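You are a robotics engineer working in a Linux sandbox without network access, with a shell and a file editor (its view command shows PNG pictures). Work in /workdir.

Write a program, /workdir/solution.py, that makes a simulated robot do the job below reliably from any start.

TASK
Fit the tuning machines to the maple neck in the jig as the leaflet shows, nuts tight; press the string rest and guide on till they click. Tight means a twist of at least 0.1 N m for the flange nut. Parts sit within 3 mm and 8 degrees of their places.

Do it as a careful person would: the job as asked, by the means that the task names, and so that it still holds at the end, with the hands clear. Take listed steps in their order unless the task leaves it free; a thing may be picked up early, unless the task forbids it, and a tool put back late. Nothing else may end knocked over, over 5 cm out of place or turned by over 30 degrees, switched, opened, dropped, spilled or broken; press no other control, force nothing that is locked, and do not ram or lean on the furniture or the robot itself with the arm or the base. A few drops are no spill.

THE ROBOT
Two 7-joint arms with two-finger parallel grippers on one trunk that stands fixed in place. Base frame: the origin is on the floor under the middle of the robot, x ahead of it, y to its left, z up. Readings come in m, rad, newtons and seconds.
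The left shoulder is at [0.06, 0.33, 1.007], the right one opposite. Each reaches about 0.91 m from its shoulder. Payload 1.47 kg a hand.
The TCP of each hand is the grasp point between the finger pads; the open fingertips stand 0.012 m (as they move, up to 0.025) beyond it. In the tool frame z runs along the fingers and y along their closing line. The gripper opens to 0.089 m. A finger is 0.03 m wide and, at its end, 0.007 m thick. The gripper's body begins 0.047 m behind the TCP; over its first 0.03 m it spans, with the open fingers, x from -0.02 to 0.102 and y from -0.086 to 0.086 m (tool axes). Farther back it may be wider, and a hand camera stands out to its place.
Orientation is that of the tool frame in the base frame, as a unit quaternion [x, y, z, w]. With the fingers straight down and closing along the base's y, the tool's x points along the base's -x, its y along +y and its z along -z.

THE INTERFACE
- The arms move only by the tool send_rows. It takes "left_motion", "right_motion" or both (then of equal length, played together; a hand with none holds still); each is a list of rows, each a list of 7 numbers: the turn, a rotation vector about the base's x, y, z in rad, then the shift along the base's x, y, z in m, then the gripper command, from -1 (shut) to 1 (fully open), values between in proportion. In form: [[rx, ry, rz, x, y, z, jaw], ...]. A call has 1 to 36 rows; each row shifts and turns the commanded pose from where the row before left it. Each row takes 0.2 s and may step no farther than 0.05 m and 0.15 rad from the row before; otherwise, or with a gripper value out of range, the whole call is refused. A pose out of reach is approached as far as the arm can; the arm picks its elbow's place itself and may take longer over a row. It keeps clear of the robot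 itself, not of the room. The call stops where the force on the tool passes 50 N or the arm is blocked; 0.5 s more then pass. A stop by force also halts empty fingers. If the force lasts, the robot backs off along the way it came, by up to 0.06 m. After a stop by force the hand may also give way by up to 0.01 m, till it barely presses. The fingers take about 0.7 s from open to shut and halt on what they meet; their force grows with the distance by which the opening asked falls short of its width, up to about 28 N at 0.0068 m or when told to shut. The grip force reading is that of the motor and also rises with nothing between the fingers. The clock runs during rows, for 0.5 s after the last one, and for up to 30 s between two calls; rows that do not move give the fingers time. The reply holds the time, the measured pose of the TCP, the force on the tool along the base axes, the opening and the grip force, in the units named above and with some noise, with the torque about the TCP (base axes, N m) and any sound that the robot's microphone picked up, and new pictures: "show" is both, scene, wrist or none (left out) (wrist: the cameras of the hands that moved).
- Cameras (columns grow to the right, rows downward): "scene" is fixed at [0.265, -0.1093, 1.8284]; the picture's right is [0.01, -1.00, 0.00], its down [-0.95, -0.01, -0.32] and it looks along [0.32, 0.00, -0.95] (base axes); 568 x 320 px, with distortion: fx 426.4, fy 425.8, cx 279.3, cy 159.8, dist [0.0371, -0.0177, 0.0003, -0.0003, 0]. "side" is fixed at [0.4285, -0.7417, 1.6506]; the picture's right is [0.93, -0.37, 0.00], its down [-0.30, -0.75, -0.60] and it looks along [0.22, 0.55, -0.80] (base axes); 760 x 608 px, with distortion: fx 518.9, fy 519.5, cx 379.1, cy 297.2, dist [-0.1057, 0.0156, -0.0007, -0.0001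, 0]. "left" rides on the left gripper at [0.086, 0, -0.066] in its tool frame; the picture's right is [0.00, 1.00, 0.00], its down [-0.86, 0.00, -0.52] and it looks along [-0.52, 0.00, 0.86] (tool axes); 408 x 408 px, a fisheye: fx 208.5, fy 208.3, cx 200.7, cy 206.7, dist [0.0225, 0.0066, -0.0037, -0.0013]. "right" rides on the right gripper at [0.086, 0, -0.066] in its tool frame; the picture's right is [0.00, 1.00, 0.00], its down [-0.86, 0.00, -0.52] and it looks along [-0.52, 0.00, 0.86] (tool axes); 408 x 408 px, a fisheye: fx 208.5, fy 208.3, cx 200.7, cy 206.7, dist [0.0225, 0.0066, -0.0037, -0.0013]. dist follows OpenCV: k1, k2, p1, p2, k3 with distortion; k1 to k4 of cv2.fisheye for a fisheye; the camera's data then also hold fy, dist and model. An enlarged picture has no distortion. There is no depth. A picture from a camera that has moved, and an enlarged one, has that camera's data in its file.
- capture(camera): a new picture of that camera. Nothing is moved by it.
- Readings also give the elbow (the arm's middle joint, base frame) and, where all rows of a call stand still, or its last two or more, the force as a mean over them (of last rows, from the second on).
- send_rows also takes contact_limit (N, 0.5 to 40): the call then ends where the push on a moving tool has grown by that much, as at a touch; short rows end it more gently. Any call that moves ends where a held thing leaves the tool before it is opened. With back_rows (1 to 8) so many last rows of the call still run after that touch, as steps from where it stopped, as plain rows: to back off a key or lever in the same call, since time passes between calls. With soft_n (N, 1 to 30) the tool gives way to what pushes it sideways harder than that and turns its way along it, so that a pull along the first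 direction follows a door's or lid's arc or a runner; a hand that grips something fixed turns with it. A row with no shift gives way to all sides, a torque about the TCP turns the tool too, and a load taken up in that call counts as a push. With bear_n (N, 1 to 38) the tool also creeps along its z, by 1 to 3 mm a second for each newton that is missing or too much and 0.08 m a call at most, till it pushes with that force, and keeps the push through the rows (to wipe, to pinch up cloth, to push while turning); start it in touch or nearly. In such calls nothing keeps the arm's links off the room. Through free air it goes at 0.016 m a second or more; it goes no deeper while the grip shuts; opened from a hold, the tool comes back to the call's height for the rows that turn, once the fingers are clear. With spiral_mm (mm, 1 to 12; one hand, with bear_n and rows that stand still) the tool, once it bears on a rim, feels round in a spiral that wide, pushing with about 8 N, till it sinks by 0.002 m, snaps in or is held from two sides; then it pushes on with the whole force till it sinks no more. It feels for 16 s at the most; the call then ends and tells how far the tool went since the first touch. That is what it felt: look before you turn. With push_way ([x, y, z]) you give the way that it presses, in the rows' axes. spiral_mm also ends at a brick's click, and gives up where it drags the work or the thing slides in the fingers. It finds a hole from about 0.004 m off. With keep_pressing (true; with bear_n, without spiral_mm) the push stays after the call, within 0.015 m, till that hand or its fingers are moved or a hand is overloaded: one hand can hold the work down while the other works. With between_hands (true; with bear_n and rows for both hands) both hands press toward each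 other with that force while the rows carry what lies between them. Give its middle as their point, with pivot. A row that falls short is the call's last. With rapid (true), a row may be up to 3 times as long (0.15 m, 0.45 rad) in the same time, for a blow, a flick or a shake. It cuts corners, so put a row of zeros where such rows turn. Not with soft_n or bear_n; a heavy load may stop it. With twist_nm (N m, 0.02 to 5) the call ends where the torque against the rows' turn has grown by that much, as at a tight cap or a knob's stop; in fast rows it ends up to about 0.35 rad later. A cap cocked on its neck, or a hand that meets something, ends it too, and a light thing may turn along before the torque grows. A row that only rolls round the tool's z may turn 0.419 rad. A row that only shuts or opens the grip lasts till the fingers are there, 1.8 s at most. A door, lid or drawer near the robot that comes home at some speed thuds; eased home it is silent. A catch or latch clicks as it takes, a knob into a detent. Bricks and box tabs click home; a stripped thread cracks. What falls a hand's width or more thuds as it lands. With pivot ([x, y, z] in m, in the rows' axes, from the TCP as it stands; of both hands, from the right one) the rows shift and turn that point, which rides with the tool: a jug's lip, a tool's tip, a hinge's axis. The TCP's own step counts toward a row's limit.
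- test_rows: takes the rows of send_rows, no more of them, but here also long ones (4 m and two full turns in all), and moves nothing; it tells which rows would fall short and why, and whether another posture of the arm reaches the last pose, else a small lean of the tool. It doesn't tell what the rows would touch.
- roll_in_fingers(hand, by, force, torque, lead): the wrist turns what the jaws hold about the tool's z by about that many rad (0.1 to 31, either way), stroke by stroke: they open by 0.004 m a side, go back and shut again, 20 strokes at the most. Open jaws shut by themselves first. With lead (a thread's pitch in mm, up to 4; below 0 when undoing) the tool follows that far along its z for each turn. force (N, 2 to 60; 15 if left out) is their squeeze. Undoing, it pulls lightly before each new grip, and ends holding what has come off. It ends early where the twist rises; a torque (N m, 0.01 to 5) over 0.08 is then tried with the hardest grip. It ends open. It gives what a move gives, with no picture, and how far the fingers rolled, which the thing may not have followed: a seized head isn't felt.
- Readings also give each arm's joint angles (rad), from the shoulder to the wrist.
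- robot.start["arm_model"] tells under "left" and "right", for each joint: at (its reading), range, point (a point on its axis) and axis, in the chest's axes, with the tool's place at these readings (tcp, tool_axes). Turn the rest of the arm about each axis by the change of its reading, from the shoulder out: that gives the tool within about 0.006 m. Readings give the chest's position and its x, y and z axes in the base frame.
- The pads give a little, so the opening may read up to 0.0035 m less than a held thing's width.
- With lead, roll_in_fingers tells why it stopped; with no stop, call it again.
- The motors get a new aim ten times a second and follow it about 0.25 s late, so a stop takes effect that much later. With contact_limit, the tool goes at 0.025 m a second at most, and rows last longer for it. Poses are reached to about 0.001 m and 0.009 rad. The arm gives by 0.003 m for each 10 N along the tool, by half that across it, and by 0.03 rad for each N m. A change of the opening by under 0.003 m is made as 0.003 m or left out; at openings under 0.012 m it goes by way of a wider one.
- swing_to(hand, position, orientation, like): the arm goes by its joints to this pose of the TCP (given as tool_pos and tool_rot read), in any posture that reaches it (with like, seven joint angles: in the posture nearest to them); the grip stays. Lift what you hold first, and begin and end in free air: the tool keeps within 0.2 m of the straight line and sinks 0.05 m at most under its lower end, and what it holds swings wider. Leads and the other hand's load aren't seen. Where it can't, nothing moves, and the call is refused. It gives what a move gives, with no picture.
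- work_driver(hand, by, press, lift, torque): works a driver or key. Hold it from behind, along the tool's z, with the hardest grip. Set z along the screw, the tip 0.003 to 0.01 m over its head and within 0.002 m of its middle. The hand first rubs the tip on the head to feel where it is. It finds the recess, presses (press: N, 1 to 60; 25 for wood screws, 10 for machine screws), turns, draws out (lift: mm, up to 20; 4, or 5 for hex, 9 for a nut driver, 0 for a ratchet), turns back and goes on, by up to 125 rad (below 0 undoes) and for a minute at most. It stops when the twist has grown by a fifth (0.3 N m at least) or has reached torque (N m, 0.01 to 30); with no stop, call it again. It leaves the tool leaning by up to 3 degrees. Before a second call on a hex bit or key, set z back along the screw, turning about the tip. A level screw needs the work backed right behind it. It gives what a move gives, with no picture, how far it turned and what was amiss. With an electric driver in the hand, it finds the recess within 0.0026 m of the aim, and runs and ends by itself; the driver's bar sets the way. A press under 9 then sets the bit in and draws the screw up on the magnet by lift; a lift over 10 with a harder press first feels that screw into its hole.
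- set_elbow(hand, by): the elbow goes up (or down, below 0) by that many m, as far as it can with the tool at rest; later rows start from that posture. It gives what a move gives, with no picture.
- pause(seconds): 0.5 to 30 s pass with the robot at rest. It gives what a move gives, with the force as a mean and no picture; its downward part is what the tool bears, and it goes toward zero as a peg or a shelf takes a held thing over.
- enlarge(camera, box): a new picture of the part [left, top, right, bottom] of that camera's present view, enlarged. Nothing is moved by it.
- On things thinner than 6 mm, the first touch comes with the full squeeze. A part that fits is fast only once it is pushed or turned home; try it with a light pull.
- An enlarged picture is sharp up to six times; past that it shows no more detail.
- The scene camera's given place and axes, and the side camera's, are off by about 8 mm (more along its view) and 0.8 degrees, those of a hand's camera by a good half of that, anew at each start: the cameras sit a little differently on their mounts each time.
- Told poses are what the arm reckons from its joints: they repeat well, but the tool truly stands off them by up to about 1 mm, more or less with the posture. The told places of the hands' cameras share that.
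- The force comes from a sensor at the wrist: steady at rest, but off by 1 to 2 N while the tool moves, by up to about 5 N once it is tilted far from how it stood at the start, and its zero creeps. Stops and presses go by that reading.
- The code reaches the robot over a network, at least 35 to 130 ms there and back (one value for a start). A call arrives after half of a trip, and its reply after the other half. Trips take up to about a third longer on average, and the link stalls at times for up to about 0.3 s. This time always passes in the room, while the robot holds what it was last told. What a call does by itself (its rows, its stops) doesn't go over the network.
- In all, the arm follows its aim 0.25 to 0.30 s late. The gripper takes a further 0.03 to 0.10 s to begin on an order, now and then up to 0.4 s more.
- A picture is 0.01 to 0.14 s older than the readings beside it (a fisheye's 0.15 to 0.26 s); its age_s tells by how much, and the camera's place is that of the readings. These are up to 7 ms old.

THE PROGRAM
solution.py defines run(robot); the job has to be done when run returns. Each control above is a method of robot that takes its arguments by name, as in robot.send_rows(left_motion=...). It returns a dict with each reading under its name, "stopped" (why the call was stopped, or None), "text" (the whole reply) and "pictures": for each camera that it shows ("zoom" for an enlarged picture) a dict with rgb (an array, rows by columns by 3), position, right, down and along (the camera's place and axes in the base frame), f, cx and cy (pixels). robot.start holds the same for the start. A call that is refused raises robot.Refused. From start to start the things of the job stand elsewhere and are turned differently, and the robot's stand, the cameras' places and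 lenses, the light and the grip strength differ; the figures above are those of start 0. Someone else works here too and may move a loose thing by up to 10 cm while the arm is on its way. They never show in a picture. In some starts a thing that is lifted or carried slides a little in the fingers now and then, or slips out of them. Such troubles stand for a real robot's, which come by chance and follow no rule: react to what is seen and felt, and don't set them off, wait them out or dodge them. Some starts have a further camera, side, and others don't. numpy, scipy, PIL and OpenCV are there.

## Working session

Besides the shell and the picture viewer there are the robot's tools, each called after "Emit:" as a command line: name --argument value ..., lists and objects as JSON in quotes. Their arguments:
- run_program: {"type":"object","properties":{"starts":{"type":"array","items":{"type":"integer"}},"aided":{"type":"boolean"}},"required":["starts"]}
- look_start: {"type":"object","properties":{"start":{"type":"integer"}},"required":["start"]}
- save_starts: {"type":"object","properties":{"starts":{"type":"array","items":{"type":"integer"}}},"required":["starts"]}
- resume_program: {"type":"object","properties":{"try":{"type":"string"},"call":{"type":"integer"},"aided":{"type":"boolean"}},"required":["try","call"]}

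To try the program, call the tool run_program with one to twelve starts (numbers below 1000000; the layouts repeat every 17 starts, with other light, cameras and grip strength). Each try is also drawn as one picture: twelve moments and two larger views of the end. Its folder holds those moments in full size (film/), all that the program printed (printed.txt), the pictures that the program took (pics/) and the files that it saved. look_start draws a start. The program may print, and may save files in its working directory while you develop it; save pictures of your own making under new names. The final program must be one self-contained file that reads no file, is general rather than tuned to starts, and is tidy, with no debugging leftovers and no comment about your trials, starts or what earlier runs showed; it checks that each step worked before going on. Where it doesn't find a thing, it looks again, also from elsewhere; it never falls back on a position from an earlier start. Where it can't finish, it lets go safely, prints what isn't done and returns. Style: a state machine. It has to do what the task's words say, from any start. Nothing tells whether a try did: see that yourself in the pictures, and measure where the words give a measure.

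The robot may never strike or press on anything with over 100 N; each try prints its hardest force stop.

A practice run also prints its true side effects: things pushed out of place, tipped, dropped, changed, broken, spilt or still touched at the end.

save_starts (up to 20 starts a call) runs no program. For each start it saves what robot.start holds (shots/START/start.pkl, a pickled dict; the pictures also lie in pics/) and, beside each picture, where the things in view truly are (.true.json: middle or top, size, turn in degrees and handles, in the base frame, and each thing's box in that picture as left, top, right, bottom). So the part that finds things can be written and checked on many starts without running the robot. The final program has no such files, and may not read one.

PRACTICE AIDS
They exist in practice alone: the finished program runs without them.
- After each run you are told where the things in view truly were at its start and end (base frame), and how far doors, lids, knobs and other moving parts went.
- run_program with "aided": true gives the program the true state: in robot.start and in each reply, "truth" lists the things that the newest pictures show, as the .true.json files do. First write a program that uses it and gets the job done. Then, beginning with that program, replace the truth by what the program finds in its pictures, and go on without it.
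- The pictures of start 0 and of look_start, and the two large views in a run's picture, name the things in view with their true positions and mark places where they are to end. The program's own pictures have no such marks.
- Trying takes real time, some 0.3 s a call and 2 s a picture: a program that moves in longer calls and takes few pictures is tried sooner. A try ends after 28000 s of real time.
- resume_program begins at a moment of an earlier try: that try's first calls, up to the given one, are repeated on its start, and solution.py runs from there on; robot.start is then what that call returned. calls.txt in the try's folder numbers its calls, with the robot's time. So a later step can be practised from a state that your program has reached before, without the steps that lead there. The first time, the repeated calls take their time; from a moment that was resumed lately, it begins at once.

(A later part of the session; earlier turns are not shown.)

```bash
cd /workdir; cat src/40_bench.py src/45_spanner.py
```

```text
# ---------------------------------------------------------------- the bench

JIG_BESIDE_NECK = Pose(vec(133, 0, -11))
BOARD_UNDER_JIG = Pose(vec(-55, -100, -15))
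VANTAGES = vec(0, 335), vec(45, 290), vec(-10, 380)
ANY_YAW = range(0, 360, 15)
CARRYING_HEIGHT, PASSING_HEIGHT = 0.11, 0.095
STEEPEST_PITCH = 68.0


class Bench:
    """What is known of the things on the bench, and the moves that find, fetch and put down loose parts."""

    def __init__(self, robot):
        self.left, self.right = Arm(robot, 'left'), Arm(robot, 'right')
        self.neck = self.jig = self.board = None
        self.loose, self.fitted = [], []
        self.doubted, self.blocked = [], []
        self.reference, self.mat, self.vain_searches = [], None, 0

    # ---- getting about

    def travel(self, arm, goal):
        arm.travel(goal, self.jig.p[2] + (CARRYING_HEIGHT if arm.held else PASSING_HEIGHT))

    def descend(self, arm, goal):
        """Comes down to the goal from above, feeling for anything in the way; returns the hand's load in free air."""
        self.travel(arm, goal.raised(np.clip(self.jig.p[2] + PASSING_HEIGHT - goal.p[2], 0.0, 0.05)))
        load = arm.load
        if arm.touch(goal, 5.0, 3 * MM, hold=2):
            self.blocked.append(goal)
            log('blocked', (arm.pose.p - goal.p) * 1e3, arm.read('force'))
            raise Trouble(f'something is in the way of the {arm.side} hand')
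        return load

    def retire(self, arm, goal):
        """Goes half of the way to a goal high above the bench and swings the rest."""
        if norm(goal.p - arm.pose.p) > 5 * MM or angle_between(goal.R, arm.pose.R) > 3.0:
            start = arm.aim.raised(max(0.0, self.jig.p[2] + CARRYING_HEIGHT - arm.aim.p[2]))
            poses = arm.path(righted(start), goal) or [goal]
            self.travel(arm, poses[len(poses) // 2])
            arm.swing(goal)

    def park(self, arm):
        self.retire(arm, Pose(arm.shoulder + vec(340, 0, 80), pointing(180)))

    def use(self, arm):
        """Gets the other arm out of this one's way."""
        self.park(self.right if arm is self.left else self.left)
        return arm

    def hand_for(self, pose):
        """The left arm if it reaches the pose with ease, else whichever reaches it better."""
        return self.use(max(self.left, self.right, key=lambda arm: min(arm.slack(pose.raised(0.04)), 12 * MM)))

    # ---- choosing a hold

    def fixtures(self):
        return (NECK, self.neck), (PLATE, self.jig), (BOARD, self.board)

    def obstacles(self, but=None):
        return np.concatenate([pose(shape.points) for shape, pose in self.fixtures()]
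                              + [part.points[::3] for part in self.loose + self.fitted if part is not but])

    def effort(self, arm, kind, tool, points):
        """How awkward it is for the arm to open its jaws at that pose; infinite if it cannot."""
        if not (arm.reaches(tool) and arm.reaches(tool.raised(self.jig.p[2] + CARRYING_HEIGHT - tool.p[2]))):
            return np.inf
        room = arm.clearance(tool, kind.opening, points) - 0.6 * MM
        if room <= 0.0:
            return np.inf
        corners = (self.board.inverse() @ tool)(np.concatenate(hand_solids(kind.opening)))
        overhang = (corners - BOARD_HALF)[corners[:, 2] < 0.06, :2].max(initial=0.025) - 0.025
        setbacks = sum(norm(tool.p - pose.p) < 3 * MM and angle_between(tool.R, pose.R) < 6.0 for pose in self.blocked)
        return (arm.winding(tool) / 110) ** 2 + 2 * MM / room + overhang / (3 * MM) + 3 * setbacks

    def bound_for(self, arm, part, holds, places):
        """Those holds with which the arm can set the part on one of the places, with that effort added."""
        points = self.obstacles(but=part)
        holds = [(hold, cost + min(self.effort(arm, part.kind, place @ hold, points) for place in places))
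                 for hold, cost in holds]
        return [(hold, cost) for hold, cost in holds if cost < np.inf]

    def choose(self, arm, part, holds):
        """The least effort with which the arm takes the part, and the hold for that."""
        best, points = (np.inf, None), self.obstacles(but=None if part.toppled else part)
        for hold, cost in sorted(holds, key=lambda way: way[1]):
            if cost < best[0]:
                cost += self.effort(arm, part.kind, part.pose @ hold, points)
                best = (cost, hold) if cost < best[0] else best
        return best

    def handiest(self, arm, places):
        """That one of the places on which the arm most easily sets what it holds."""
        (kind, hold), points = arm.held, self.obstacles()
        return min(places, key=lambda place: self.effort(arm, kind, place @ hold, points))

    # ---- looking for parts

    def missing(self, kind):
        """How many parts of that kind are neither fitted nor known to lie about."""
        return kind.count - sum(part.kind in kind.guises for part in self.fitted + self.loose)

    def doubts(self, kind, spot):
        """How often a part of that kind has been sought at that spot in vain."""
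        return sum(name == kind.name and norm((spot - other)[:2]) < 8 * MM for name, other in self.doubted)

    def look_out(self, vantage):
        """Brings the left hand's camera high over a point of the board."""
        self.retire(self.use(self.left), self.left.viewpoint(self.board(vantage), 0.30, 8))

    def overview(self):
        """Whole pictures that between them show the loose parts, the jig and the table round them."""
        self.look_out(VANTAGES[0])
        views = [self.left.look()]
        for vantage, winding in (VANTAGES[0], 90), (vec(50, 70), 0):
            self.left.go(self.left.viewpoint(self.board(vantage), 0.30, 8, winding))
            views.append(self.left.look())
        return views

    def survey(self):
        """Looks over the end of the board where the loose parts lie; those that have fallen over are kept in mind."""
        self.look_out(VANTAGES[self.vain_searches % len(VANTAGES)])
        survey = Survey([self.left.look(self.board(vec(x, y)), 0.097) for x in (-75, 75) for y in (260, 410)], self.board)
        self.mat = survey.hue
        self.loose = [part for part in self.loose if part.toppled and self.doubts(part.kind, part.pose.p) < 2]
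        for part in self.loose:
            survey.claim(part)
        for kind in TUNERS, NUTS, RESTS, GUIDES:
            refuted = [spot for name, spot in self.doubted if name == kind.name and self.doubts(kind, spot) > 1]
            self.loose += survey.find(kind, self.missing(kind) * (3 if kind is GUIDES else 1), refuted)
        log('survey', [sum(p.kind is k for p in self.loose) for k in (TUNERS, NUTS, RESTS, FLAT_RESTS, GUIDES)])
        return survey

    def landing(self, view, point):
        """Where the line of sight through a point meets the neck, the jig, the board or the table."""
        for shape, pose in self.fixtures():
            for solid in shape.solids:
                spot = view.cast(point, pose.p[2] + solid[:, 2].max())
                if (np.abs(pose.inverse()(spot) - solid.mean(0)) < np.ptp(solid, axis=0) / 2)[:2].all():
                    return spot
        return view.cast(point, self.board.p[2] - BOARD_THICKNESS)

    def look_down(self, kind, spot):
        """The best fit, in a picture from above, of a part that stands or lies in any way near a spot."""
        arm = self.use(self.left)
        poses = [arm.viewpoint(spot, 0.2, angle) for angle in (5, 15, -5, 25, -15, 35)]
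        if not any(map(arm.reaches, poses)):
            return Part(kind, upright(spot), 0.0)
        self.travel(arm, next(filter(arm.reaches, poses)))
        view = arm.look(spot, kind.radius + 40 * MM).without([part.placed for part in self.loose + self.fitted])
        seen = identify(view, kind, self.landing(view, spot), self.mat)
        ground = self.landing(view, seen.pose(seen.kind.middle))
        if abs(ground[2] - seen.points[:, 2].min()) > 4 * MM:
            seen = identify(view, kind, ground, self.mat)
        log('look down', seen.kind.name, seen.merit, self.board.inverse() @ seen.pose)
        show(view, seen.placed)
        return seen

    def look_closely(self, arm, part):
        """What a picture from close by makes of a standing part."""
        yaw = arm.facing(part.pose.p) - part.pose.yaw
        hovers = [part.pose.raised(0.05) @ part.kind.hold(yaw, pitch) for pitch in (0, 10, 20, -10, -20, 30)]
        self.travel(self.use(arm), next((pose for pose in hovers if arm.reaches(pose.raised(0.03))), hovers[-1]))
        view = arm.look(part.pose(part.kind.middle), part.kind.radius + 14 * MM)
        seen = inspect(view, part, self.board)
        log('inspect', seen.kind.name, 'flat' * (seen.kind is FLAT_RESTS), part.merit, seen.merit, self.board.inverse() @ seen.pose)
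        show(view, seen.placed)
        return seen

    def confirm(self, arm, part):
        """Makes sure of a part and its pose: from close by, and from above if it has fallen over or there is a doubt."""
        seen = Part(part.kind, part.pose, 0.0) if part.toppled else self.look_closely(arm, part)
        self.loose = [other for other in self.loose if other is not part and norm(other.pose.p - seen.pose.p) > 14 * MM]
        if not seen.sure or self.doubts(part.kind, part.pose.p):
            seen = max(seen, self.look_down(part.kind, part.pose(part.kind.middle)), key=lambda fit: fit.merit)
        if not seen.sure:
            self.doubted += [(part.kind.name, part.pose.p)] * 2
            raise Trouble(f'the {part.kind.name} is not where it seemed to be')
        self.loose.append(seen)
        return seen

    def hunt(self, kind, survey):
        """Looks for a stray part wherever the bench has changed, and where the survey showed something like one."""
        known, changed = [part.placed for part in self.loose + self.fitted], []
        for before, after in zip(self.reference, self.overview()):
            changed += [(size, self.landing(after, spot)) for size, spot in changes(before, after, self.board, known)]
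        spots = [spot for _, spot in sorted(changed, key=lambda change: -change[0])]
        log('hunt', [(size, (self.board.inverse()(spot) * 1e3).round().tolist()) for size, spot in changed])
        for spot in spots + [part.pose.p for part in survey.find(kind, 3, strictness=0.5)]:
            if self.doubts(kind, spot) < 2:
                seen = self.look_down(kind, spot)
                if seen.sure and self.doubts(kind, seen.pose.p) < 3:
                    self.loose.append(seen)
                    return seen
                self.doubted += [(kind.name, spot)] * 2
        return None

    def pick_out(self, kind, effort=lambda part: 0.0):
        """Surveys the loose parts and returns the handiest of that kind; fallen ones wait till the mat is clearer."""
        def rank(part):
            return 100 if part.toppled else min(effort(part), 20.0) - 8 * part.merit + 30 * self.doubts(kind, part.pose.p)

        survey = self.survey()
        stray = self.hunt(kind, survey) if self.missing(kind) > 0 else None
        if stray and not stray.toppled:
            return stray
        parts = [part for part in self.loose if part.kind in kind.guises]
        if not parts:
            self.doubted, self.vain_searches = [], self.vain_searches + 1
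            raise Trouble(f'no {kind.name} is to be seen')
        return self.confirm(self.left, min(parts, key=rank))

    # ---- handling parts

    def take(self, arm, part, hold):
        """Grips the part and lifts it a little."""
        self.doubted.append((part.kind.name, part.pose.p))
        if hold is None:
            raise Trouble(f'the {part.kind.name} cannot be got at')
        kind, tool = part.kind, part.pose @ hold
        self.use(arm).grip(kind.opening)
        unladen = self.descend(arm, tool)
        if norm(arm.pose.p - tool.p) > 0.8 * MM:
            arm.settle(tool, 0.6 * MM)
        width = arm.grip(0.0)
        log('take', kind.name, 'width', width * 1e3, 'winding', arm.winding(tool), 'lean', 180 - tool.tilt, 'miss', (arm.pose.p - tool.p) * 1e3)
        if not -3 * MM < width - kind.width < 4.5 * MM:
            raise Trouble(f'the {kind.name} is not between the fingers')
        miss = part.pose.inverse()(arm.pose.p) - hold.p
        arm.rise(4 * MM)
        log('weight', arm.load - unladen)
        if arm.load - unladen > 1.8:
            arm.go(tool)
            raise Trouble(f'the fingers hold something heavier than the {kind.name}')
        arm.held = kind, hold.shifted(miss - hold.R[:, 1] * (miss @ hold.R[:, 1]))
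        self.doubted.pop()
        self.loose.remove(part)

    def put_down(self, arm, places=None):
        """Sets what the arm holds on a free spot of the mat; places gives a spot's poses for it, with their costs."""
        (kind, hold), points = self.use(arm).held, self.obstacles()

        def as_held(spot):
            turns = [turn('z', yaw) if hold.tilt > 140.0 else pointing(yaw) @ hold.R.T for yaw in ANY_YAW]
            return [(kind.resting(spot, R), 0.0) for R in turns]

        tall = points[points[:, 2] > self.board.p[2] + 2 * MM]
        spots = [self.board(vec(x, y)) for x in range(-100, 101, 20) for y in range(225, 431, 20)]
        spots.sort(key=lambda spot: 0.1 * norm(spot - arm.pose.p)
                   - min(norm((tall - spot)[:, :2]).min(), kind.radius + 25 * MM))
        for spot in spots:
            options = [(cost + self.effort(arm, kind, place @ hold, points), place)
                       for place, cost in (places or as_held)(spot)
                       if norm((tall - place(kind.middle))[:, :2]).min() > 0.9 * kind.radius]
            effort, place = min(options, key=lambda option: option[0], default=(np.inf, None))
            if effort < np.inf:
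                break
        else:
            raise Trouble(f'there is no room to put the {kind.name} down')
        goal = place @ hold
        self.travel(arm, goal.raised(0.045))
        arm.touch(goal.raised(-4 * MM), slow=30 * MM)
        log('put down', kind.name, self.board.inverse() @ place, (arm.pose.p - goal.p) * 1e3)
        if arm.pose.p[2] - goal.p[2] > 30 * MM:
            self.blocked.append(goal)
            raise Trouble(f'the {kind.name} does not come down on the mat')
        arm.release()
        arm.rise(0.05)
        self.loose.append(Part(kind, place))
        return place

    def places_for(self, taker, holds):
        """A function that gives the upright poses on a spot, each with the taker's effort for its best hold there."""
        def cost(place):
            return min((cost + (taker.winding(place @ hold) / 110) ** 2 for hold, cost in holds
                        if taker.reaches((place @ hold).raised(0.04)) and taker.slack(place @ hold) > 0.025), default=np.inf)

        return lambda spot: [(upright(spot, yaw), cost(upright(spot, yaw))) for yaw in ANY_YAW]

    def shift(self, part, taker, holds):
        """Moves a part with the left hand from where it is awkward to get to a better spot."""
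        (beyond, out), yaws = beyond_edge(self.board, part.pose.p), ANY_YAW
        if part.kind in RESTS.guises:
            part.kind, yaws = FLAT_RESTS, (90, 270)
        elif part.kind is NUTS and part.pose.p[2] < self.board.p[2] - MM and beyond < 15 * MM:
            part.pose = upright([*part.pose(vec(z=4.5))[:2], self.board.p[2] - BOARD_THICKNESS], part.pose.yaw)
            yaws = [heading(out) - part.pose.yaw + yaw for yaw in (0, 180)]
        _, hold = self.choose(self.left, part, part.kind.holds(yaws, offsets=(-12, -10, -8, 8, 10, 12)))
        self.take(self.left, part, hold)
        self.put_down(self.left, self.places_for(taker, holds))

    def stand_up(self, part):
        """Takes a fallen part across its axis and tips it onto its foot, or else turns it so that it can be."""
        kind, arm, axis = part.kind, self.left, part.pose.R[:, 2]
        inverted = axis[2] < -0.95
        waist = np.r_[part.pose(kind.waist * UP)[:2], part.points[:, 2].min() + finger_reach(kind.width) + 1.5 * MM]
        holds = [(part.pose.inverse() @ Pose(waist, pointing(yaw + (way > 0) * 180)) @ Pose(vec(way * offset)),
                  offset / 2 + 30 * (way < 0))
                 for yaw in (ANY_YAW if inverted else [heading(axis)]) for way in (1, -1) for offset in (11, 14, 17)]
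        _, hold = self.choose(arm, part, holds)
        self.take(arm, part, hold)

        def tipped(spot):
            return [(kind.resting(spot, pointing(arm.facing(spot), STEEPEST_PITCH) @ hold.R.T), 0.0)]

        def turned(spot):
            return [(kind.resting(spot, pointing(arm.facing(spot) + way) @ hold.R.T), 0.0) for way in (-90, 90)]

        self.put_down(arm, tipped if inverted or hold.R[2, 0] > 0.0 else turned)

    def fetch(self, arm, part, holds, places=()):
        """Takes a part up with a hold that suits one of the places; tells if it has, or has only made it easier to get."""
        kind = part.kind
        holds = self.bound_for(arm, part, holds, places) if places else holds
        if not holds:
            raise Trouble(f'the place of the {kind.name} is out of reach')
        if part.toppled:
            self.stand_up(part)
            return False
        effort, hold = self.choose(arm, part, holds)
        log('fetch', kind.name, 'effort', effort, 'least', min(cost for _, cost in holds))
        off_mat = abs(part.pose.p[2] - self.board.p[2]) > MM or part.pose.tilt > 5.0
        if off_mat or effort > min(cost for _, cost in holds) + 9.0:
            self.shift(part, arm, holds)
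            return False
        if arm is self.right:
            part = self.confirm(arm, part)
            _, hold = self.choose(arm, part, holds if part.kind is kind else [])
        self.take(arm, part, hold)
        return True

    def present(self, arm, place, height, radius):
        """Brings the held part that high over its place and corrects the hold by a close picture, which it returns."""
        kind, hold = arm.held
        self.descend(arm, (place @ hold).raised(height))
        tool = Pose(arm.pose.p, (place @ hold).R)
        expected = tool @ hold.inverse()
        view = arm.look((expected(kind.middle) + place(kind.middle)) / 2, radius)
        seen, merit = locate(view, kind.shape, [expected], 2.5 * MM, kind.freedom)
        log('held', kind.name, merit, expected.inverse() @ seen, 'width', arm.opening * 1e3)
        show(view, (kind.shape, seen))
        if merit < 0.35:
            raise Trouble(f'the {kind.name} has shifted in the fingers')
        arm.held = kind, seen.inverse() @ tool
        return view.behind((kind.shape, seen))


# ---------------------------------------------------------------- turning a nut

THREAD_PITCH = 1 * MM
TIGHT = 0.1
STROKES = (0, 240), (6, 120), (10, 60), (14, 60), (18, 60), (24, 60)    # the tool's pitch and its turn, in degrees


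class Spanner:
    """A hand that screws a nut down to its seat stroke by stroke, leaning where it must to reach."""

    def __init__(self, arm, nut, seat):
        self.arm, self.nut, self.seat = arm, nut, seat
        self.middle = arm.facing(nut.pose.p)
        for self.pitch, self.span in STROKES:
            self.hold = NUTS.hold(0, self.pitch).raised(0.0 if self.pitch else 0.5 * MM)
            ends = [self.at(self.middle + side * (self.span / 2 + 30)).raised(24 * MM) for side in (-1, 1)]
            if min(map(arm.slack, ends)) > 4 * MM:
                break

    @property
    def gap(self):
        return self.nut.pose.p[2] - self.seat

    @property
    def yaw(self):
        return self.middle + wrap(self.arm.aim.yaw - self.middle)

    @property
    def start(self):
        """The yaw, across two flats, at which the next stroke begins."""
        limit = self.middle + self.span / 2
        return limit + wrap(self.nut.pose.yaw + 30 - limit, 60)

    def at(self, yaw):
        return upright(self.nut.pose.p, yaw) @ self.hold

    def arc(self, end, fast):
        """The poses that turn the tool about the nut's axis to that yaw."""
        count = int(np.ceil(np.radians(abs(end - self.yaw)) / (0.41 if fast and not self.pitch else 0.14)))
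        poses = [self.at(yaw) for yaw in np.linspace(self.yaw, end, count + 1)[1:]]
        return poses if self.pitch else [Pose(self.arm.aim.p, pose.R) for pose in poses]

    def twist(self):
        """The torque about the nut's axis, as a mean at rest."""
        self.arm.call('pause', seconds=0.5)
        lever = self.arm.pose.p - self.nut.pose.p
        return (self.arm.read('wrist_torque') + np.cross(lever, self.arm.read('force')))[2]

    def engage(self):
        """Brings the open jaws down round the nut."""
        self.arm.go(self.at(self.start).raised(0.02))
        if self.arm.touch(self.at(self.start), 5.0):
            raise Trouble('the fingers do not get round the nut')
        self.arm.settle(self.at(self.start))

    def strain(self, idle):
        """Turns on by small steps till the twist has twice stood well over what is asked; tells whether it is tight."""
        twists = [0.0, 0.0]
        while len(twists) < 16 and sorted(twists)[-2] < 1.35 * TIGHT:
            self.arm.send([self.at(self.yaw - 2.0)])
            twists.append(self.twist() - idle)
        log('strain', np.array(twists[2:]) * 100, 'idle', idle * 100, 'gap', self.gap * 1e3, 'width', self.arm.opening * 1e3)
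        return sorted(twists)[-2] > 1.1 * TIGHT

    def stroke(self):
        """Goes back for a new grip, turns the nut and lets go; tells whether it has come tight."""
        arm, start = self.arm, self.start
        arm.send(self.arc(start, fast=True) + [self.at(start)])
        idle = self.twist()
        if not 13 * MM < arm.grip(0.0) < 17 * MM:
            raise Trouble('the nut is not between the fingers')
        tight = arm.send(self.arc(start - self.span, fast=self.gap > 1.5 * MM), twist_nm=0.08) and self.strain(idle)
        arm.grip(NUTS.opening)
        sunk = min(self.gap, (start - self.yaw) / 360 * THREAD_PITCH)
        self.nut.pose = upright(self.nut.pose.p - sunk * UP, self.yaw - 30)
        return tight

    def tighten(self):
        self.engage()
        for _ in range(round((self.gap / THREAD_PITCH + 2) * 360 / self.span)):
            if self.stroke():
                break
        else:
            raise Trouble('the nut does not come tight')
        if self.gap > 1.5 * MM:
            raise Trouble('the nut jams before it is down')
        self.arm.rise(0.03)
```

```bash
cd /workdir; cat src/50_job.py
```

```text
# ---------------------------------------------------------------- the job

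NECK_ON_JIG = Pose(vec(z=26))
NECK_OVER_JIG = 73 * MM
NECK_HOLD = Pose(vec(0, -240, 14.2), pointing(-90))
HEEL_HOLD = Pose(vec(0, -430, 22), pointing(-90))
CRADLE_PLACE = Pose(vec(0, -500, 0))
PIN_PLACE = Pose(vec(0, -66.3, 0))
SLOT_PLACE = Pose(vec(0, -97.8, 6))
FRETBOARD_PLACE = Pose(vec(0, -116, 11))
FLAT_IN_UPRIGHT = Pose(vec(0, -2.8, 5.8), [[-1, 0, 0], [0, 0, 1], [0, 1, 0]])
LOOSE_NUT_HEIGHT = 6 * MM
PATIENCE = 40


def fingertips(point, yaw):
    """The tool's pose with the shut fingers' tips on a point."""
    return Pose(point + finger_reach(0.0) * UP, pointing(yaw))


class Job(Bench):
    """The state machine: each state is a method that returns the next one, or raises Trouble."""

    def __init__(self, robot):
        super().__init__(robot)
        self.troubles = Trouble, robot.Refused
        self.empty_nests, self.bare_posts, self.loose_nuts = list(range(6)), list(range(6)), []
        self.neck_fitted = self.rest_fitted = self.guide_fitted = False
        self.neck_home, self.rest_top, self.rest_turns = None, None, 0
        self.resume = None

    # ---- finding the work

    def glimpses(self):
        """Whole pictures from both hands: first from where they are, then from other places."""
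        yield from (self.left.look(), self.right.look())
        for x, yaw in itertools.product((0.45, 0.55), (180, 120, 240)):
            self.right.go(Pose([x, -0.15, 1.1], pointing(yaw)))
            yield self.right.look()

    def find_work(self):
        for view in self.glimpses():
            match, guess = find_headstock(view, np.arange(0.69, 0.88, 0.03))
            if match < 0.25:
                continue
            self.jig = guess @ JIG_BESIDE_NECK
            self.use(self.left).go(self.left.viewpoint(guess.p, 0.22, 10))
            match, self.neck = find_headstock(self.left.look(guess.p, 0.085), guess.p[2] + np.arange(-0.04, 0.041, 0.01))
            if match > 0.5:
                return self.calibrate_left
        raise Trouble('the neck is nowhere to be seen')

    def calibrate(self, arm):
        """Finds where the arm's camera really sits, by the holes seen from all round and a touch on the jig."""
        sightings = []
        for winding, distance, angle in ((-120, 0.13, 10), (-60, 0.17, 30), (0, 0.13, 10), (0, 0.17, 30),
                                         (60, 0.13, 10), (120, 0.17, 30)):
            self.travel(arm, arm.viewpoint(self.neck.p, distance, angle, winding))
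            view = arm.look(self.neck.p, 0.065)
            seen, merit = fit_holes(view, self.neck, 16 * MM)
            if merit > 0.5:
                sightings.append((view, seen))
        if len(sightings) < 5:
            raise Trouble('the holes do not show clearly')
        arm.mount, neck, miss = fit_mount(sightings, CAMERA_MOUNT, self.neck)
        if miss > 0.4 * MM:
            raise Trouble('the sightings of the holes disagree')
        jig = neck @ JIG_BESIDE_NECK
        spot = max((fingertips(jig(vec(x, y)), jig.yaw + 180) for x, y in ((-40, 70), (-30, -110))), key=arm.slack)
        arm.grip(0.0)
        self.travel(arm, spot.raised(22 * MM))
        if not arm.touch(spot.raised(-22 * MM), slow=44 * MM):
            raise Trouble("the jig's plate is not where it should be")
        error = arm.pose.p[2] - spot.p[2]
        arm.rise(0.05)
        arm.mount, self.neck, self.jig = arm.mount.raised(-error), neck.raised(error), jig.raised(error)
        log('calibrated', arm.side, (arm.mount.p - CAMERA_MOUNT.p) * 1e3, 'miss', miss * 1e3, 'n', len(sightings), self.neck, 'error', error * 1e3)

    def calibrate_left(self):
        self.calibrate(self.use(self.left))
        return self.calibrate_right

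    def calibrate_right(self):
        self.calibrate(self.use(self.right))
        return self.find_jig

    def find_jig(self):
        self.see_nests(self.look_at_nests(), 20 * MM)
        self.board, self.neck_home = self.jig @ BOARD_UNDER_JIG, self.neck
        self.reference = self.overview()
        return self.take_tuner

    def farthest(self, indices):
        """That one of the nests, or posts, which lies farthest from the left shoulder."""
        return max(indices, key=lambda index: norm(self.nest(index).p - self.left.shoulder))

    # ---- the tuners

    def nest(self, index):
        return self.jig @ upright(POSTS[index] * MM, -90 * np.sign(POSTS[index][0]))

    def look_at_nests(self, winding=0.0):
        arm, point = self.use(self.left), self.jig(vec(z=15))
        self.travel(arm, arm.viewpoint(point, 0.19, 22, winding))
        return arm.look(point, 0.072)

    def see_nests(self, view, radius):
        """Takes the jig's place from a picture of the nests."""
        jig, merit = locate(view.behind(*[part.placed for part in self.fitted]), NESTS, [self.jig], radius, PLANAR)
        log('nests', merit, self.jig.inverse() @ jig)
        show(view, (NESTS, jig))
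        if merit < 0.4:
            raise Trouble('the nests do not show clearly')
        self.jig = upright(jig.p, self.jig.yaw + 0.3 * wrap(jig.yaw - self.jig.yaw))

    def take_tuner(self):
        arm, places = self.left, [self.nest(self.farthest(self.empty_nests))]
        holds = TUNERS.holds(range(-190, 11, 10))
        part = self.pick_out(TUNERS, lambda part: self.choose(arm, part, self.bound_for(arm, part, holds, places))[0])
        return self.seat_tuner if self.fetch(arm, part, holds, places) else self.take_tuner

    def seat_tuner(self):
        arm, index = self.left, self.farthest(self.empty_nests)
        for _ in range(2):
            self.present(arm, self.nest(index), 12 * MM, 38 * MM)
            self.see_nests(arm.look(self.jig.p, 0.06).behind((TUNER, arm.pose @ arm.held[1].inverse())), 3 * MM)
            goal = self.nest(index) @ arm.held[1]
            arm.settle(goal.raised(8 * MM))
            if arm.feel_in(goal, 2.5 * MM):
                arm.release()
                self.empty_nests.remove(index)
                self.fitted.append(Part(TUNERS, self.nest(index)))
                arm.rise(0.04)
                return self.check_nests
            arm.rise(0.02)
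        raise Trouble('the tuner does not go into its nest')

    def seated(self, view, index):
        """Whether the picture shows a tuner sitting in that nest."""
        nest = self.nest(index)
        others = [part.placed for part in self.fitted if norm(part.pose.p - nest.p) > 0.02]
        seen, merit = locate(view.behind(*others), TUNER, [nest], 3 * MM, PLANAR)
        log('  seated', index, merit, nest.inverse() @ seen)
        return merit > 0.45 and norm(seen.p - nest.p) < 2 * MM and angle_between(seen.R, nest.R) < 6.0

    def check_nests(self):
        unseen = [index for index in range(6) if index not in self.empty_nests]
        for winding in 0, 60, -60:
            view = self.look_at_nests(winding)
            self.see_nests(view, 6 * MM)
            unseen = [index for index in unseen if not self.seated(view, index)]
            if not unseen:
                break
        self.empty_nests += unseen
        self.fitted = [Part(TUNERS, self.nest(index)) for index in range(6) if index not in self.empty_nests]
        return self.take_tuner if self.empty_nests else self.sight_jig

    # ---- the neck

    def sight_jig(self):
        """Takes the jig's direction from the far end of its plate."""
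        arm, cradle = self.use(self.right), self.jig @ CRADLE_PLACE
        self.travel(arm, arm.viewpoint(cradle.p, 0.22, 15))
        view = arm.look(cradle.p, 0.095)
        seen, merit = locate(view, PLATE_END, [cradle], 15 * MM, SLIDING)
        log('plate end', merit, cradle.inverse() @ seen, heading(self.jig.p - seen.p) - 90.0)
        show(view, (PLATE_END, seen))
        if merit > 0.5:
            self.jig = upright(self.jig.p, heading(self.jig.p - seen.p) - 90.0)
        return self.take_neck

    def watch(self, point):
        """Brings the left hand's camera over a point, high enough for the neck to pass under it."""
        self.travel(self.left, self.left.viewpoint(np.r_[point[:2], self.jig.p[2]], 0.23, 5))

    def track_neck(self, expected):
        """The neck's pose as the left hand's camera sees it, near where it is expected."""
        view = self.left.look(expected.p, 0.06)
        neck, merit = locate(view, HOLES, [expected.raised(z * MM) for z in (0, -4, 4, -8, -14, -20)], 6 * MM, FREE)
        log('track', merit, self.jig.inverse() @ neck, rotvec(neck.R) * 57.3, self.right.read('force'))
        show(view, (HOLES, neck))
        if merit < 0.5:
            raise Trouble('the neck is not where it should be')
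        return neck

    def find_neck(self):
        """Looks whether the neck still lies where it did, and else where it does."""
        self.watch(self.neck.p)
        match, guess = find_headstock(self.left.look(self.neck.p, 0.12), self.neck.p[2] + np.arange(-0.02, 0.021, 0.01))
        if match < 0.25:
            raise Trouble('the neck is nowhere to be seen')
        seen, merit = fit_holes(self.left.look(guess.p, 0.06), guess, 8 * MM)
        log('neck', match, merit, self.neck.inverse() @ seen)
        if merit < 0.5:
            raise Trouble('the holes do not show clearly')
        if norm(seen.p - self.neck.p) > 4 * MM or angle_between(seen.R, self.neck.R) > 2.0:
            self.neck = seen

    def grip_neck(self):
        arm, tool = self.right, self.neck @ NECK_HOLD
        arm.grip(NECKS.opening)
        self.descend(arm, tool)
        width = arm.grip(0.0)
        log('neck width', width * 1e3, (arm.pose.p - tool.p) * 1e3, arm.pose.yaw - tool.yaw)
        if abs(width - NECKS.width) > 3 * MM:
            raise Trouble('the neck is not between the fingers')
        arm.held = NECKS, NECK_HOLD

    def lift_neck(self):
        arm = self.right
        arm.go(arm.aim.raised(0.012), step=0.006)
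        arm.go(Pose([*arm.aim.p[:2], (self.jig @ arm.held[1]).p[2] + NECK_OVER_JIG], arm.aim.R), step=0.012)

    def steer_neck(self, height):
        """The tool's pose that brings the held neck, as a picture shows it now, that high over the jig."""
        arm, goal = self.right, self.jig.raised(height)
        seen = self.track_neck(arm.pose @ arm.held[1].inverse())
        arm.held = NECKS, seen.inverse() @ arm.pose
        if angle_between(seen.R, goal.R) > 1.5:
            return goal @ arm.held[1]
        return Pose(arm.pose.p + goal.p - seen.p, arm.aim.R)

    def take_neck(self):
        self.use(self.left)
        self.find_neck()
        self.grip_neck()
        self.lift_neck()
        self.right.go(self.steer_neck(NECK_OVER_JIG), step=0.02)
        return self.lower_neck

    def lower_neck(self):
        arm = self.right
        self.watch(self.jig.p)
        for height in 66, 64:
            arm.settle(self.steer_neck(height * MM))
        for height in 56, 48, 40:
            if arm.touch(self.steer_neck(height * MM), 12.0, hold=3):
                raise Trouble('the neck does not go over the posts')
        seat = Pose([*arm.pose.p[:2], (self.jig @ NECK_ON_JIG @ arm.held[1]).p[2]], arm.aim.R)
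        arm.touch(seat.raised(-1 * MM), 12.0, 20 * MM, hold=2)
        log('neck down', (arm.pose.p - seat.p) * 1e3, arm.read('force'))
        if arm.pose.p[2] - seat.p[2] > 8 * MM:
            raise Trouble('the neck does not come down over the posts')
        arm.release()
        self.neck = self.jig @ NECK_ON_JIG
        arm.rise(0.05)
        return self.centre_heel

    def centre_heel(self):
        """Shuts the jaws on the neck near its heel, which brings that to the middle of the cradle."""
        arm, tool = self.use(self.right), self.neck @ HEEL_HOLD
        arm.grip(0.076)
        self.descend(arm, tool)
        width = arm.grip(0.0)
        log('heel', width * 1e3, (arm.pose.p - tool.p) * 1e3, arm.read('force'))
        arm.grip(0.076)
        arm.rise(0.04)
        return self.check_neck

    def check_neck(self):
        """Feels whether the fretboard has come down at both ends; if not, the neck is taken off again."""
        arm, highest = self.use(self.right), 0.0
        arm.grip(0.0)
        for y in -470, -150:
            spot = fingertips(self.neck(vec(0, y, 11)), 180)
            self.travel(arm, spot.raised(0.022))
            arm.touch(spot.raised(-4 * MM), slow=26 * MM)
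            log('fretboard at', y, (arm.pose.p - spot.p) * 1e3)
            highest = max(highest, arm.pose.p[2] - spot.p[2])
            arm.rise(0.02)
        if highest > 2 * MM:
            self.grip_neck()
            self.put_neck_back()
            return self.check_nests
        self.neck_fitted, self.reference = True, self.overview()
        return self.take_nut

    def put_neck_back(self):
        """Lays the held neck beside the jig again."""
        arm, home = self.right, self.neck_home @ self.right.held[1]
        self.lift_neck()
        arm.go(Pose([*home.p[:2], arm.aim.p[2]], home.R), step=0.02)
        arm.touch(home.raised(-2 * MM), 10.0, 20 * MM)
        arm.release()
        self.neck = self.neck_home
        arm.rise(0.05)

    # ---- the nuts

    def post(self, index):
        return self.neck @ Pose(POSTS[index] * MM)

    def take_nut(self):
        places = [upright(self.post(self.farthest(self.bare_posts)).p, yaw) for yaw in ANY_YAW]
        holds = NUTS.holds(range(30, 360, 60), offsets=(-7, 7))
        return self.set_nut if self.fetch(self.left, self.pick_out(NUTS), holds, places) else self.take_nut

    def aim_at(self, arm, shape, point, height, radius):
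        """Brings the held part over a post or pin near that point; returns the tool's pose with the part at its foot."""
        place = self.handiest(arm, [upright(point, yaw) for yaw in ANY_YAW])
        view = self.present(arm, place, height, radius)
        seen, merit = locate(view, shape, [place], 2.5 * MM, SLIDING)
        log('post or pin', merit, (seen.p - point) * 1e3)
        show(view, (shape, seen))
        return (seen if merit > 0.45 else place) @ arm.held[1]

    def set_nut(self):
        arm, index = self.left, self.farthest(self.bare_posts)
        goal = self.aim_at(arm, POST, self.post(index).p, 23 * MM, 24 * MM)
        arm.settle(goal.raised(20 * MM))
        if not arm.feel_in(goal.raised(LOOSE_NUT_HEIGHT), 3 * MM):
            raise Trouble('the nut does not go over its post')
        nut = Part(NUTS, (goal @ arm.held[1].inverse()).raised(LOOSE_NUT_HEIGHT))
        arm.release()
        self.bare_posts.remove(index)
        self.loose_nuts.append((index, nut))
        self.fitted.append(nut)
        arm.rise(0.03)
        return self.take_nut if self.bare_posts else self.tighten_nut

    def see_nut(self, spanner, post):
        """Takes the nut's place on its post from a close picture; tells whether one shows it."""
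        arm, nut = spanner.arm, spanner.nut
        trials = [upright(post.p, yaw).raised(spanner.gap) for yaw in range(0, 60, 6)]
        for side in 0, 50, -50:
            self.travel(arm, spanner.at(spanner.middle + side).raised(post.p[2] + 0.034 - nut.pose.p[2]))
            view = arm.look(post(vec(z=10)), 0.02)
            seen, merit = locate(view.behind((POST, post)), NUT, trials, 2.5 * MM, PLANAR)
            log('nut on post', arm.side, spanner.pitch, merit, post.inverse() @ seen)
            show(view, (NUT, seen))
            if merit > 0.5:
                nut.pose = seen
                return True
        return False

    def tighten_nut(self):
        index, nut = self.loose_nuts[0]
        post = self.post(index)
        spanner = Spanner(self.hand_for(upright(post.p) @ NUTS.hold(0)), nut, post.p[2])
        spanner.arm.grip(NUTS.opening)
        if not self.see_nut(spanner, post):
            self.bare_posts.append(self.loose_nuts.pop(0)[0])
            self.fitted.remove(nut)
            return self.take_nut
        spanner.tighten()
        self.loose_nuts.pop(0)
        if self.loose_nuts:
            return self.tighten_nut
        self.reference = self.overview()
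        return self.take_rest

    # ---- the string rest

    def take_rest(self):
        part = self.pick_out(RESTS)
        if part.kind is RESTS:
            return self.adjust_rest if self.fetch(self.right, part, RESTS.holds((0, 180), pitches=[0])) else self.take_rest
        yaws = (90, 270) if self.rest_top is None else [90 if part.pose.R[:, 1] @ self.rest_top > 0 else 270]
        return self.pass_rest if self.fetch(self.left, part, FLAT_RESTS.holds(yaws, pitches=[0])) else self.take_rest

    def meet(self, hold):
        """Brings the left hand to where the hands meet; returns the pose that the rest, counted upright, has there."""
        bar = Pose(self.board(vec(-55, 140, 130)), turn('x', 45))
        tool = bar @ FLAT_IN_UPRIGHT @ hold
        self.travel(self.left, tool)
        self.left.settle(tool)
        return bar.shifted(self.left.pose.p - tool.p)

    def hand_over(self, bar, giver, taker, kind, hold):
        """The right hand goes in to the rest, which changes hands, and comes out again."""
        right = self.right
        grip = right.held[1] if right.held else hold
        right.go(bar @ grip.raised(0.06))
        try:
            right.go(bar @ grip.raised(0.015), step=0.015)
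            if right.touch(bar @ grip):
                raise Trouble('the fingers do not get round the string rest')
            right.send([], hold=3)
            miss = (bar.inverse()(right.pose.p) - grip.p) * [1, 0, 1]
            width = taker.grip(0.0)
            log('hand over', width * 1e3, miss * 1e3)
            if abs(width - kind.width) > 1.5 * MM:
                taker.grip(kind.opening)
                raise Trouble('the string rest is not between the fingers')
            giver.release()
            taker.held = kind, hold.shifted(miss) if taker is right else hold
        finally:
            right.go(bar @ grip.raised(0.06), step=0.015)

    def pass_rest(self):
        """The left hand tips the lying rest half way up, and the right hand takes it from there by its faces."""
        self.face(self.left, FLAT_RESTS.hold(90))
        self.right.grip(RESTS.opening)
        self.hand_over(self.meet(self.left.held[1]), self.left, self.right, RESTS, RESTS.hold(180).raised(-4 * MM))
        return self.adjust_rest

    @staticmethod
    def face(arm, like):
        """Counts the held rest, which looks the same when turned end for end, that way round which is like that hold."""
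        kind, hold = arm.held
        if angle_between(hold.R, like.R) > 90.0:
            arm.held = kind, upright(vec(), 180) @ hold

    def adjust_rest(self):
        """Stands the rest on the fretboard and takes it anew, level and at the height that the slot needs."""
        arm, place = self.use(self.right), self.neck @ FRETBOARD_PLACE
        self.face(arm, RESTS.hold(180))
        self.descend(arm, (place @ arm.held[1]).raised(14 * MM))
        arm.touch(arm.aim.raised(-18 * MM), slow=18 * MM)
        log('stood', (arm.pose.p - (place @ arm.held[1]).p) * 1e3, 'width', arm.opening * 1e3)
        arm.grip(13 * MM)
        arm.held, tool = None, place @ RESTS.hold(180)
        arm.go(tool)
        log('regrip', (arm.pose.p - tool.p) * 1e3)
        if abs(arm.grip(0.0) - RESTS.width) > 1.5 * MM:
            raise Trouble('the string rest is not between the fingers')
        arm.held = RESTS, RESTS.hold(180).raised(arm.pose.p[2] - tool.p[2])
        return self.seat_rest

    def seat_rest(self):
        arm, slot = self.right, self.neck @ SLOT_PLACE
        view = self.present(arm, slot, 16 * MM, 36 * MM)
        seen, merit = locate(view, SLOT, [slot], 2 * MM, SLIDING)
        log('slot', merit, slot.inverse() @ seen)
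        show(view, (SLOT, seen))
        slot, arm.clicked = seen if merit > 0.5 else slot, False
        if not self.find_slot(arm, slot):
            return self.adjust_rest
        if not arm.press((10, 18, 26) if self.rest_turns < 2 else (18, 26, 32, 38)):
            arm.rise(0.04)
            return self.turn_rest
        arm.release()
        self.rest_fitted = True
        self.fitted.append(Part(RESTS, slot))
        arm.rise(0.04)
        return self.take_guide

    @staticmethod
    def find_slot(arm, slot):
        """Pecks across the fretboard's end till the held rest sinks in; tells False if it has slid in the fingers."""
        def over(across, height):
            return slot @ Pose([0.0, across, height]) @ arm.held[1]

        arm.go(over(-9 * MM, 11 * MM))
        arm.touch(over(-9 * MM, 0.0), slow=12 * MM)
        fretboard, across = arm.pose.p[2] - over(0.0, 0.0).p[2], 0.0
        log('fretboard', fretboard * 1e3)
        if abs(fretboard - 5 * MM) > 1.6 * MM:
            arm.rise(6 * MM)
            return False
        for _ in range(8):
            start = over(across, fretboard + 2.5 * MM)
            arm.rise(start.p[2] - arm.pose.p[2])
            arm.settle(start)
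            arm.touch(arm.aim.raised(-11 * MM), slow=12 * MM)
            _, across, height = (arm.pose.p - over(0.0, fretboard).p) @ slot.R
            log('peck', height * 1e3, across * 1e3, arm.read('force'))
            if height < -3 * MM or arm.clicked:
                return True
            across += 0.6 * MM if height > -MM else -0.6 * MM
        raise Trouble('the string rest does not go into its slot')

    def turn_rest(self):
        """The rest does not click this way up: the left hand lays it down, to take it the other way round."""
        hold = FLAT_RESTS.hold(90)
        self.travel(self.right, Pose(self.jig(vec(-80, -180, 150)), pointing(180)))
        self.left.grip(FLAT_RESTS.opening)
        self.hand_over(self.meet(hold), self.right, self.left, FLAT_RESTS, hold)
        place = self.put_down(self.left, self.places_for(self.left, FLAT_RESTS.holds([270], pitches=[0])))
        self.rest_top, self.rest_turns = -place.R[:, 1], self.rest_turns + 1
        return self.take_rest

    # ---- the string guide

    def take_guide(self):
        places = [upright((self.neck @ PIN_PLACE).p, yaw) for yaw in ANY_YAW]
        holds = GUIDES.holds(ANY_YAW, offsets=(-7, 7))
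        return self.set_guide if self.fetch(self.left, self.pick_out(GUIDES), holds, places) else self.take_guide

    def set_guide(self):
        arm = self.left
        goal = self.aim_at(arm, PIN, (self.neck @ PIN_PLACE).p, 18 * MM, 22 * MM)
        arm.settle(goal.raised(9 * MM), 0.3 * MM)
        arm.clicked = False
        if not arm.feel_in(goal, 4 * MM):
            raise Trouble('the string guide does not go over its pin')
        self.fitted.append(Part(GUIDES, goal @ arm.held[1].inverse()))
        arm.release()
        self.guide_fitted = arm.clicked
        arm.rise(0.03)
        return self.withdraw if self.guide_fitted else self.press_guide

    def press_guide(self):
        top = fingertips(self.fitted[-1].pose(vec(z=11.4)), self.neck.yaw + 180)
        arm = self.hand_for(top)
        arm.grip(0.0)
        self.travel(arm, top.raised(0.012))
        arm.settle(top.raised(6 * MM))
        arm.clicked = False
        if not arm.touch(top.raised(-3 * MM)):
            self.fitted.pop()
            arm.rise(0.04)
            return self.take_guide
        log('touch', (arm.pose.p - top.p) * 1e3)
        if not arm.press((10, 18, 26, 32, 38)):
            arm.rise(8 * MM)
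            arm.touch(top.raised(-20 * MM), 40.0, 30 * MM)
        arm.rise(0.04)
        if not arm.clicked:
            raise Trouble('the string guide does not click')
        self.guide_fitted = True
        return self.withdraw

    def withdraw(self):
        self.park(self.right)
        self.park(self.left)
        return None

    # ---- troubles

    def recover(self):
        """Draws the hands clear and puts down what they hold."""
        for arm in self.right, self.left:
            if not arm.held and arm.jaw < -0.99 and arm.opening > 2 * MM:
                arm.grip(arm.opening + 9 * MM)
            if self.jig and arm.pose.p[2] < self.jig.p[2] + 0.085:
                arm.rise(0.03)
        if self.right.held and self.right.held[0] is NECKS:
            self.put_neck_back()
        for arm in self.right, self.left:
            if arm.held:
                self.put_down(arm)
        return self.resume

    def retry(self, state):
        """The state with which to go on after a trouble in that one."""
        return {self.calibrate_left: self.find_work, self.calibrate_right: self.find_work, self.find_jig: self.find_work,
                self.seat_tuner: self.check_nests, self.take_neck: self.check_nests, self.lower_neck: self.check_nests,
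                self.centre_heel: self.check_neck, self.set_nut: self.take_nut, self.pass_rest: self.take_rest,
                self.adjust_rest: self.take_rest, self.seat_rest: self.take_rest,
                self.turn_rest: self.take_rest, self.set_guide: self.take_guide,
                self.recover: self.resume}.get(state, state)

    def remaining(self):
        """What is still to be done, and how often."""
        return {'tuner in its nest': len(self.empty_nests), 'neck on the posts': int(not self.neck_fitted),
                'nut on its post': len(self.bare_posts), 'nut tight': len(self.bare_posts) + len(self.loose_nuts),
                'string rest clicked in': int(not self.rest_fitted),
                'string guide clicked on': int(not self.guide_fitted)}

    def run(self, state):
        """Steps from state to state till the job is done, or till it has not got on for too long."""
        least, patience = np.inf, PATIENCE
        while state and patience:
            try:
                log('STATE', state.__name__)
                state = state()
            except self.troubles as trouble:
                log('TROUBLE', trouble)
                print(f'{state.__name__}: {trouble}')
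                state, self.resume = self.recover, self.retry(state)
            left = sum(self.remaining().values())
            least, patience = min(least, left), PATIENCE if left < least else patience - 1
        for step in (self.recover, self.withdraw) if state and self.jig else ():
            with contextlib.suppress(*self.troubles):
                step()
        undone = ', '.join(f'{what} ({count})' for what, count in self.remaining().items() if count)
        print(f'Not done: {undone}' if undone else 'Done')


def run(robot):
    job = Job(robot)
    job.run(job.find_work)
```

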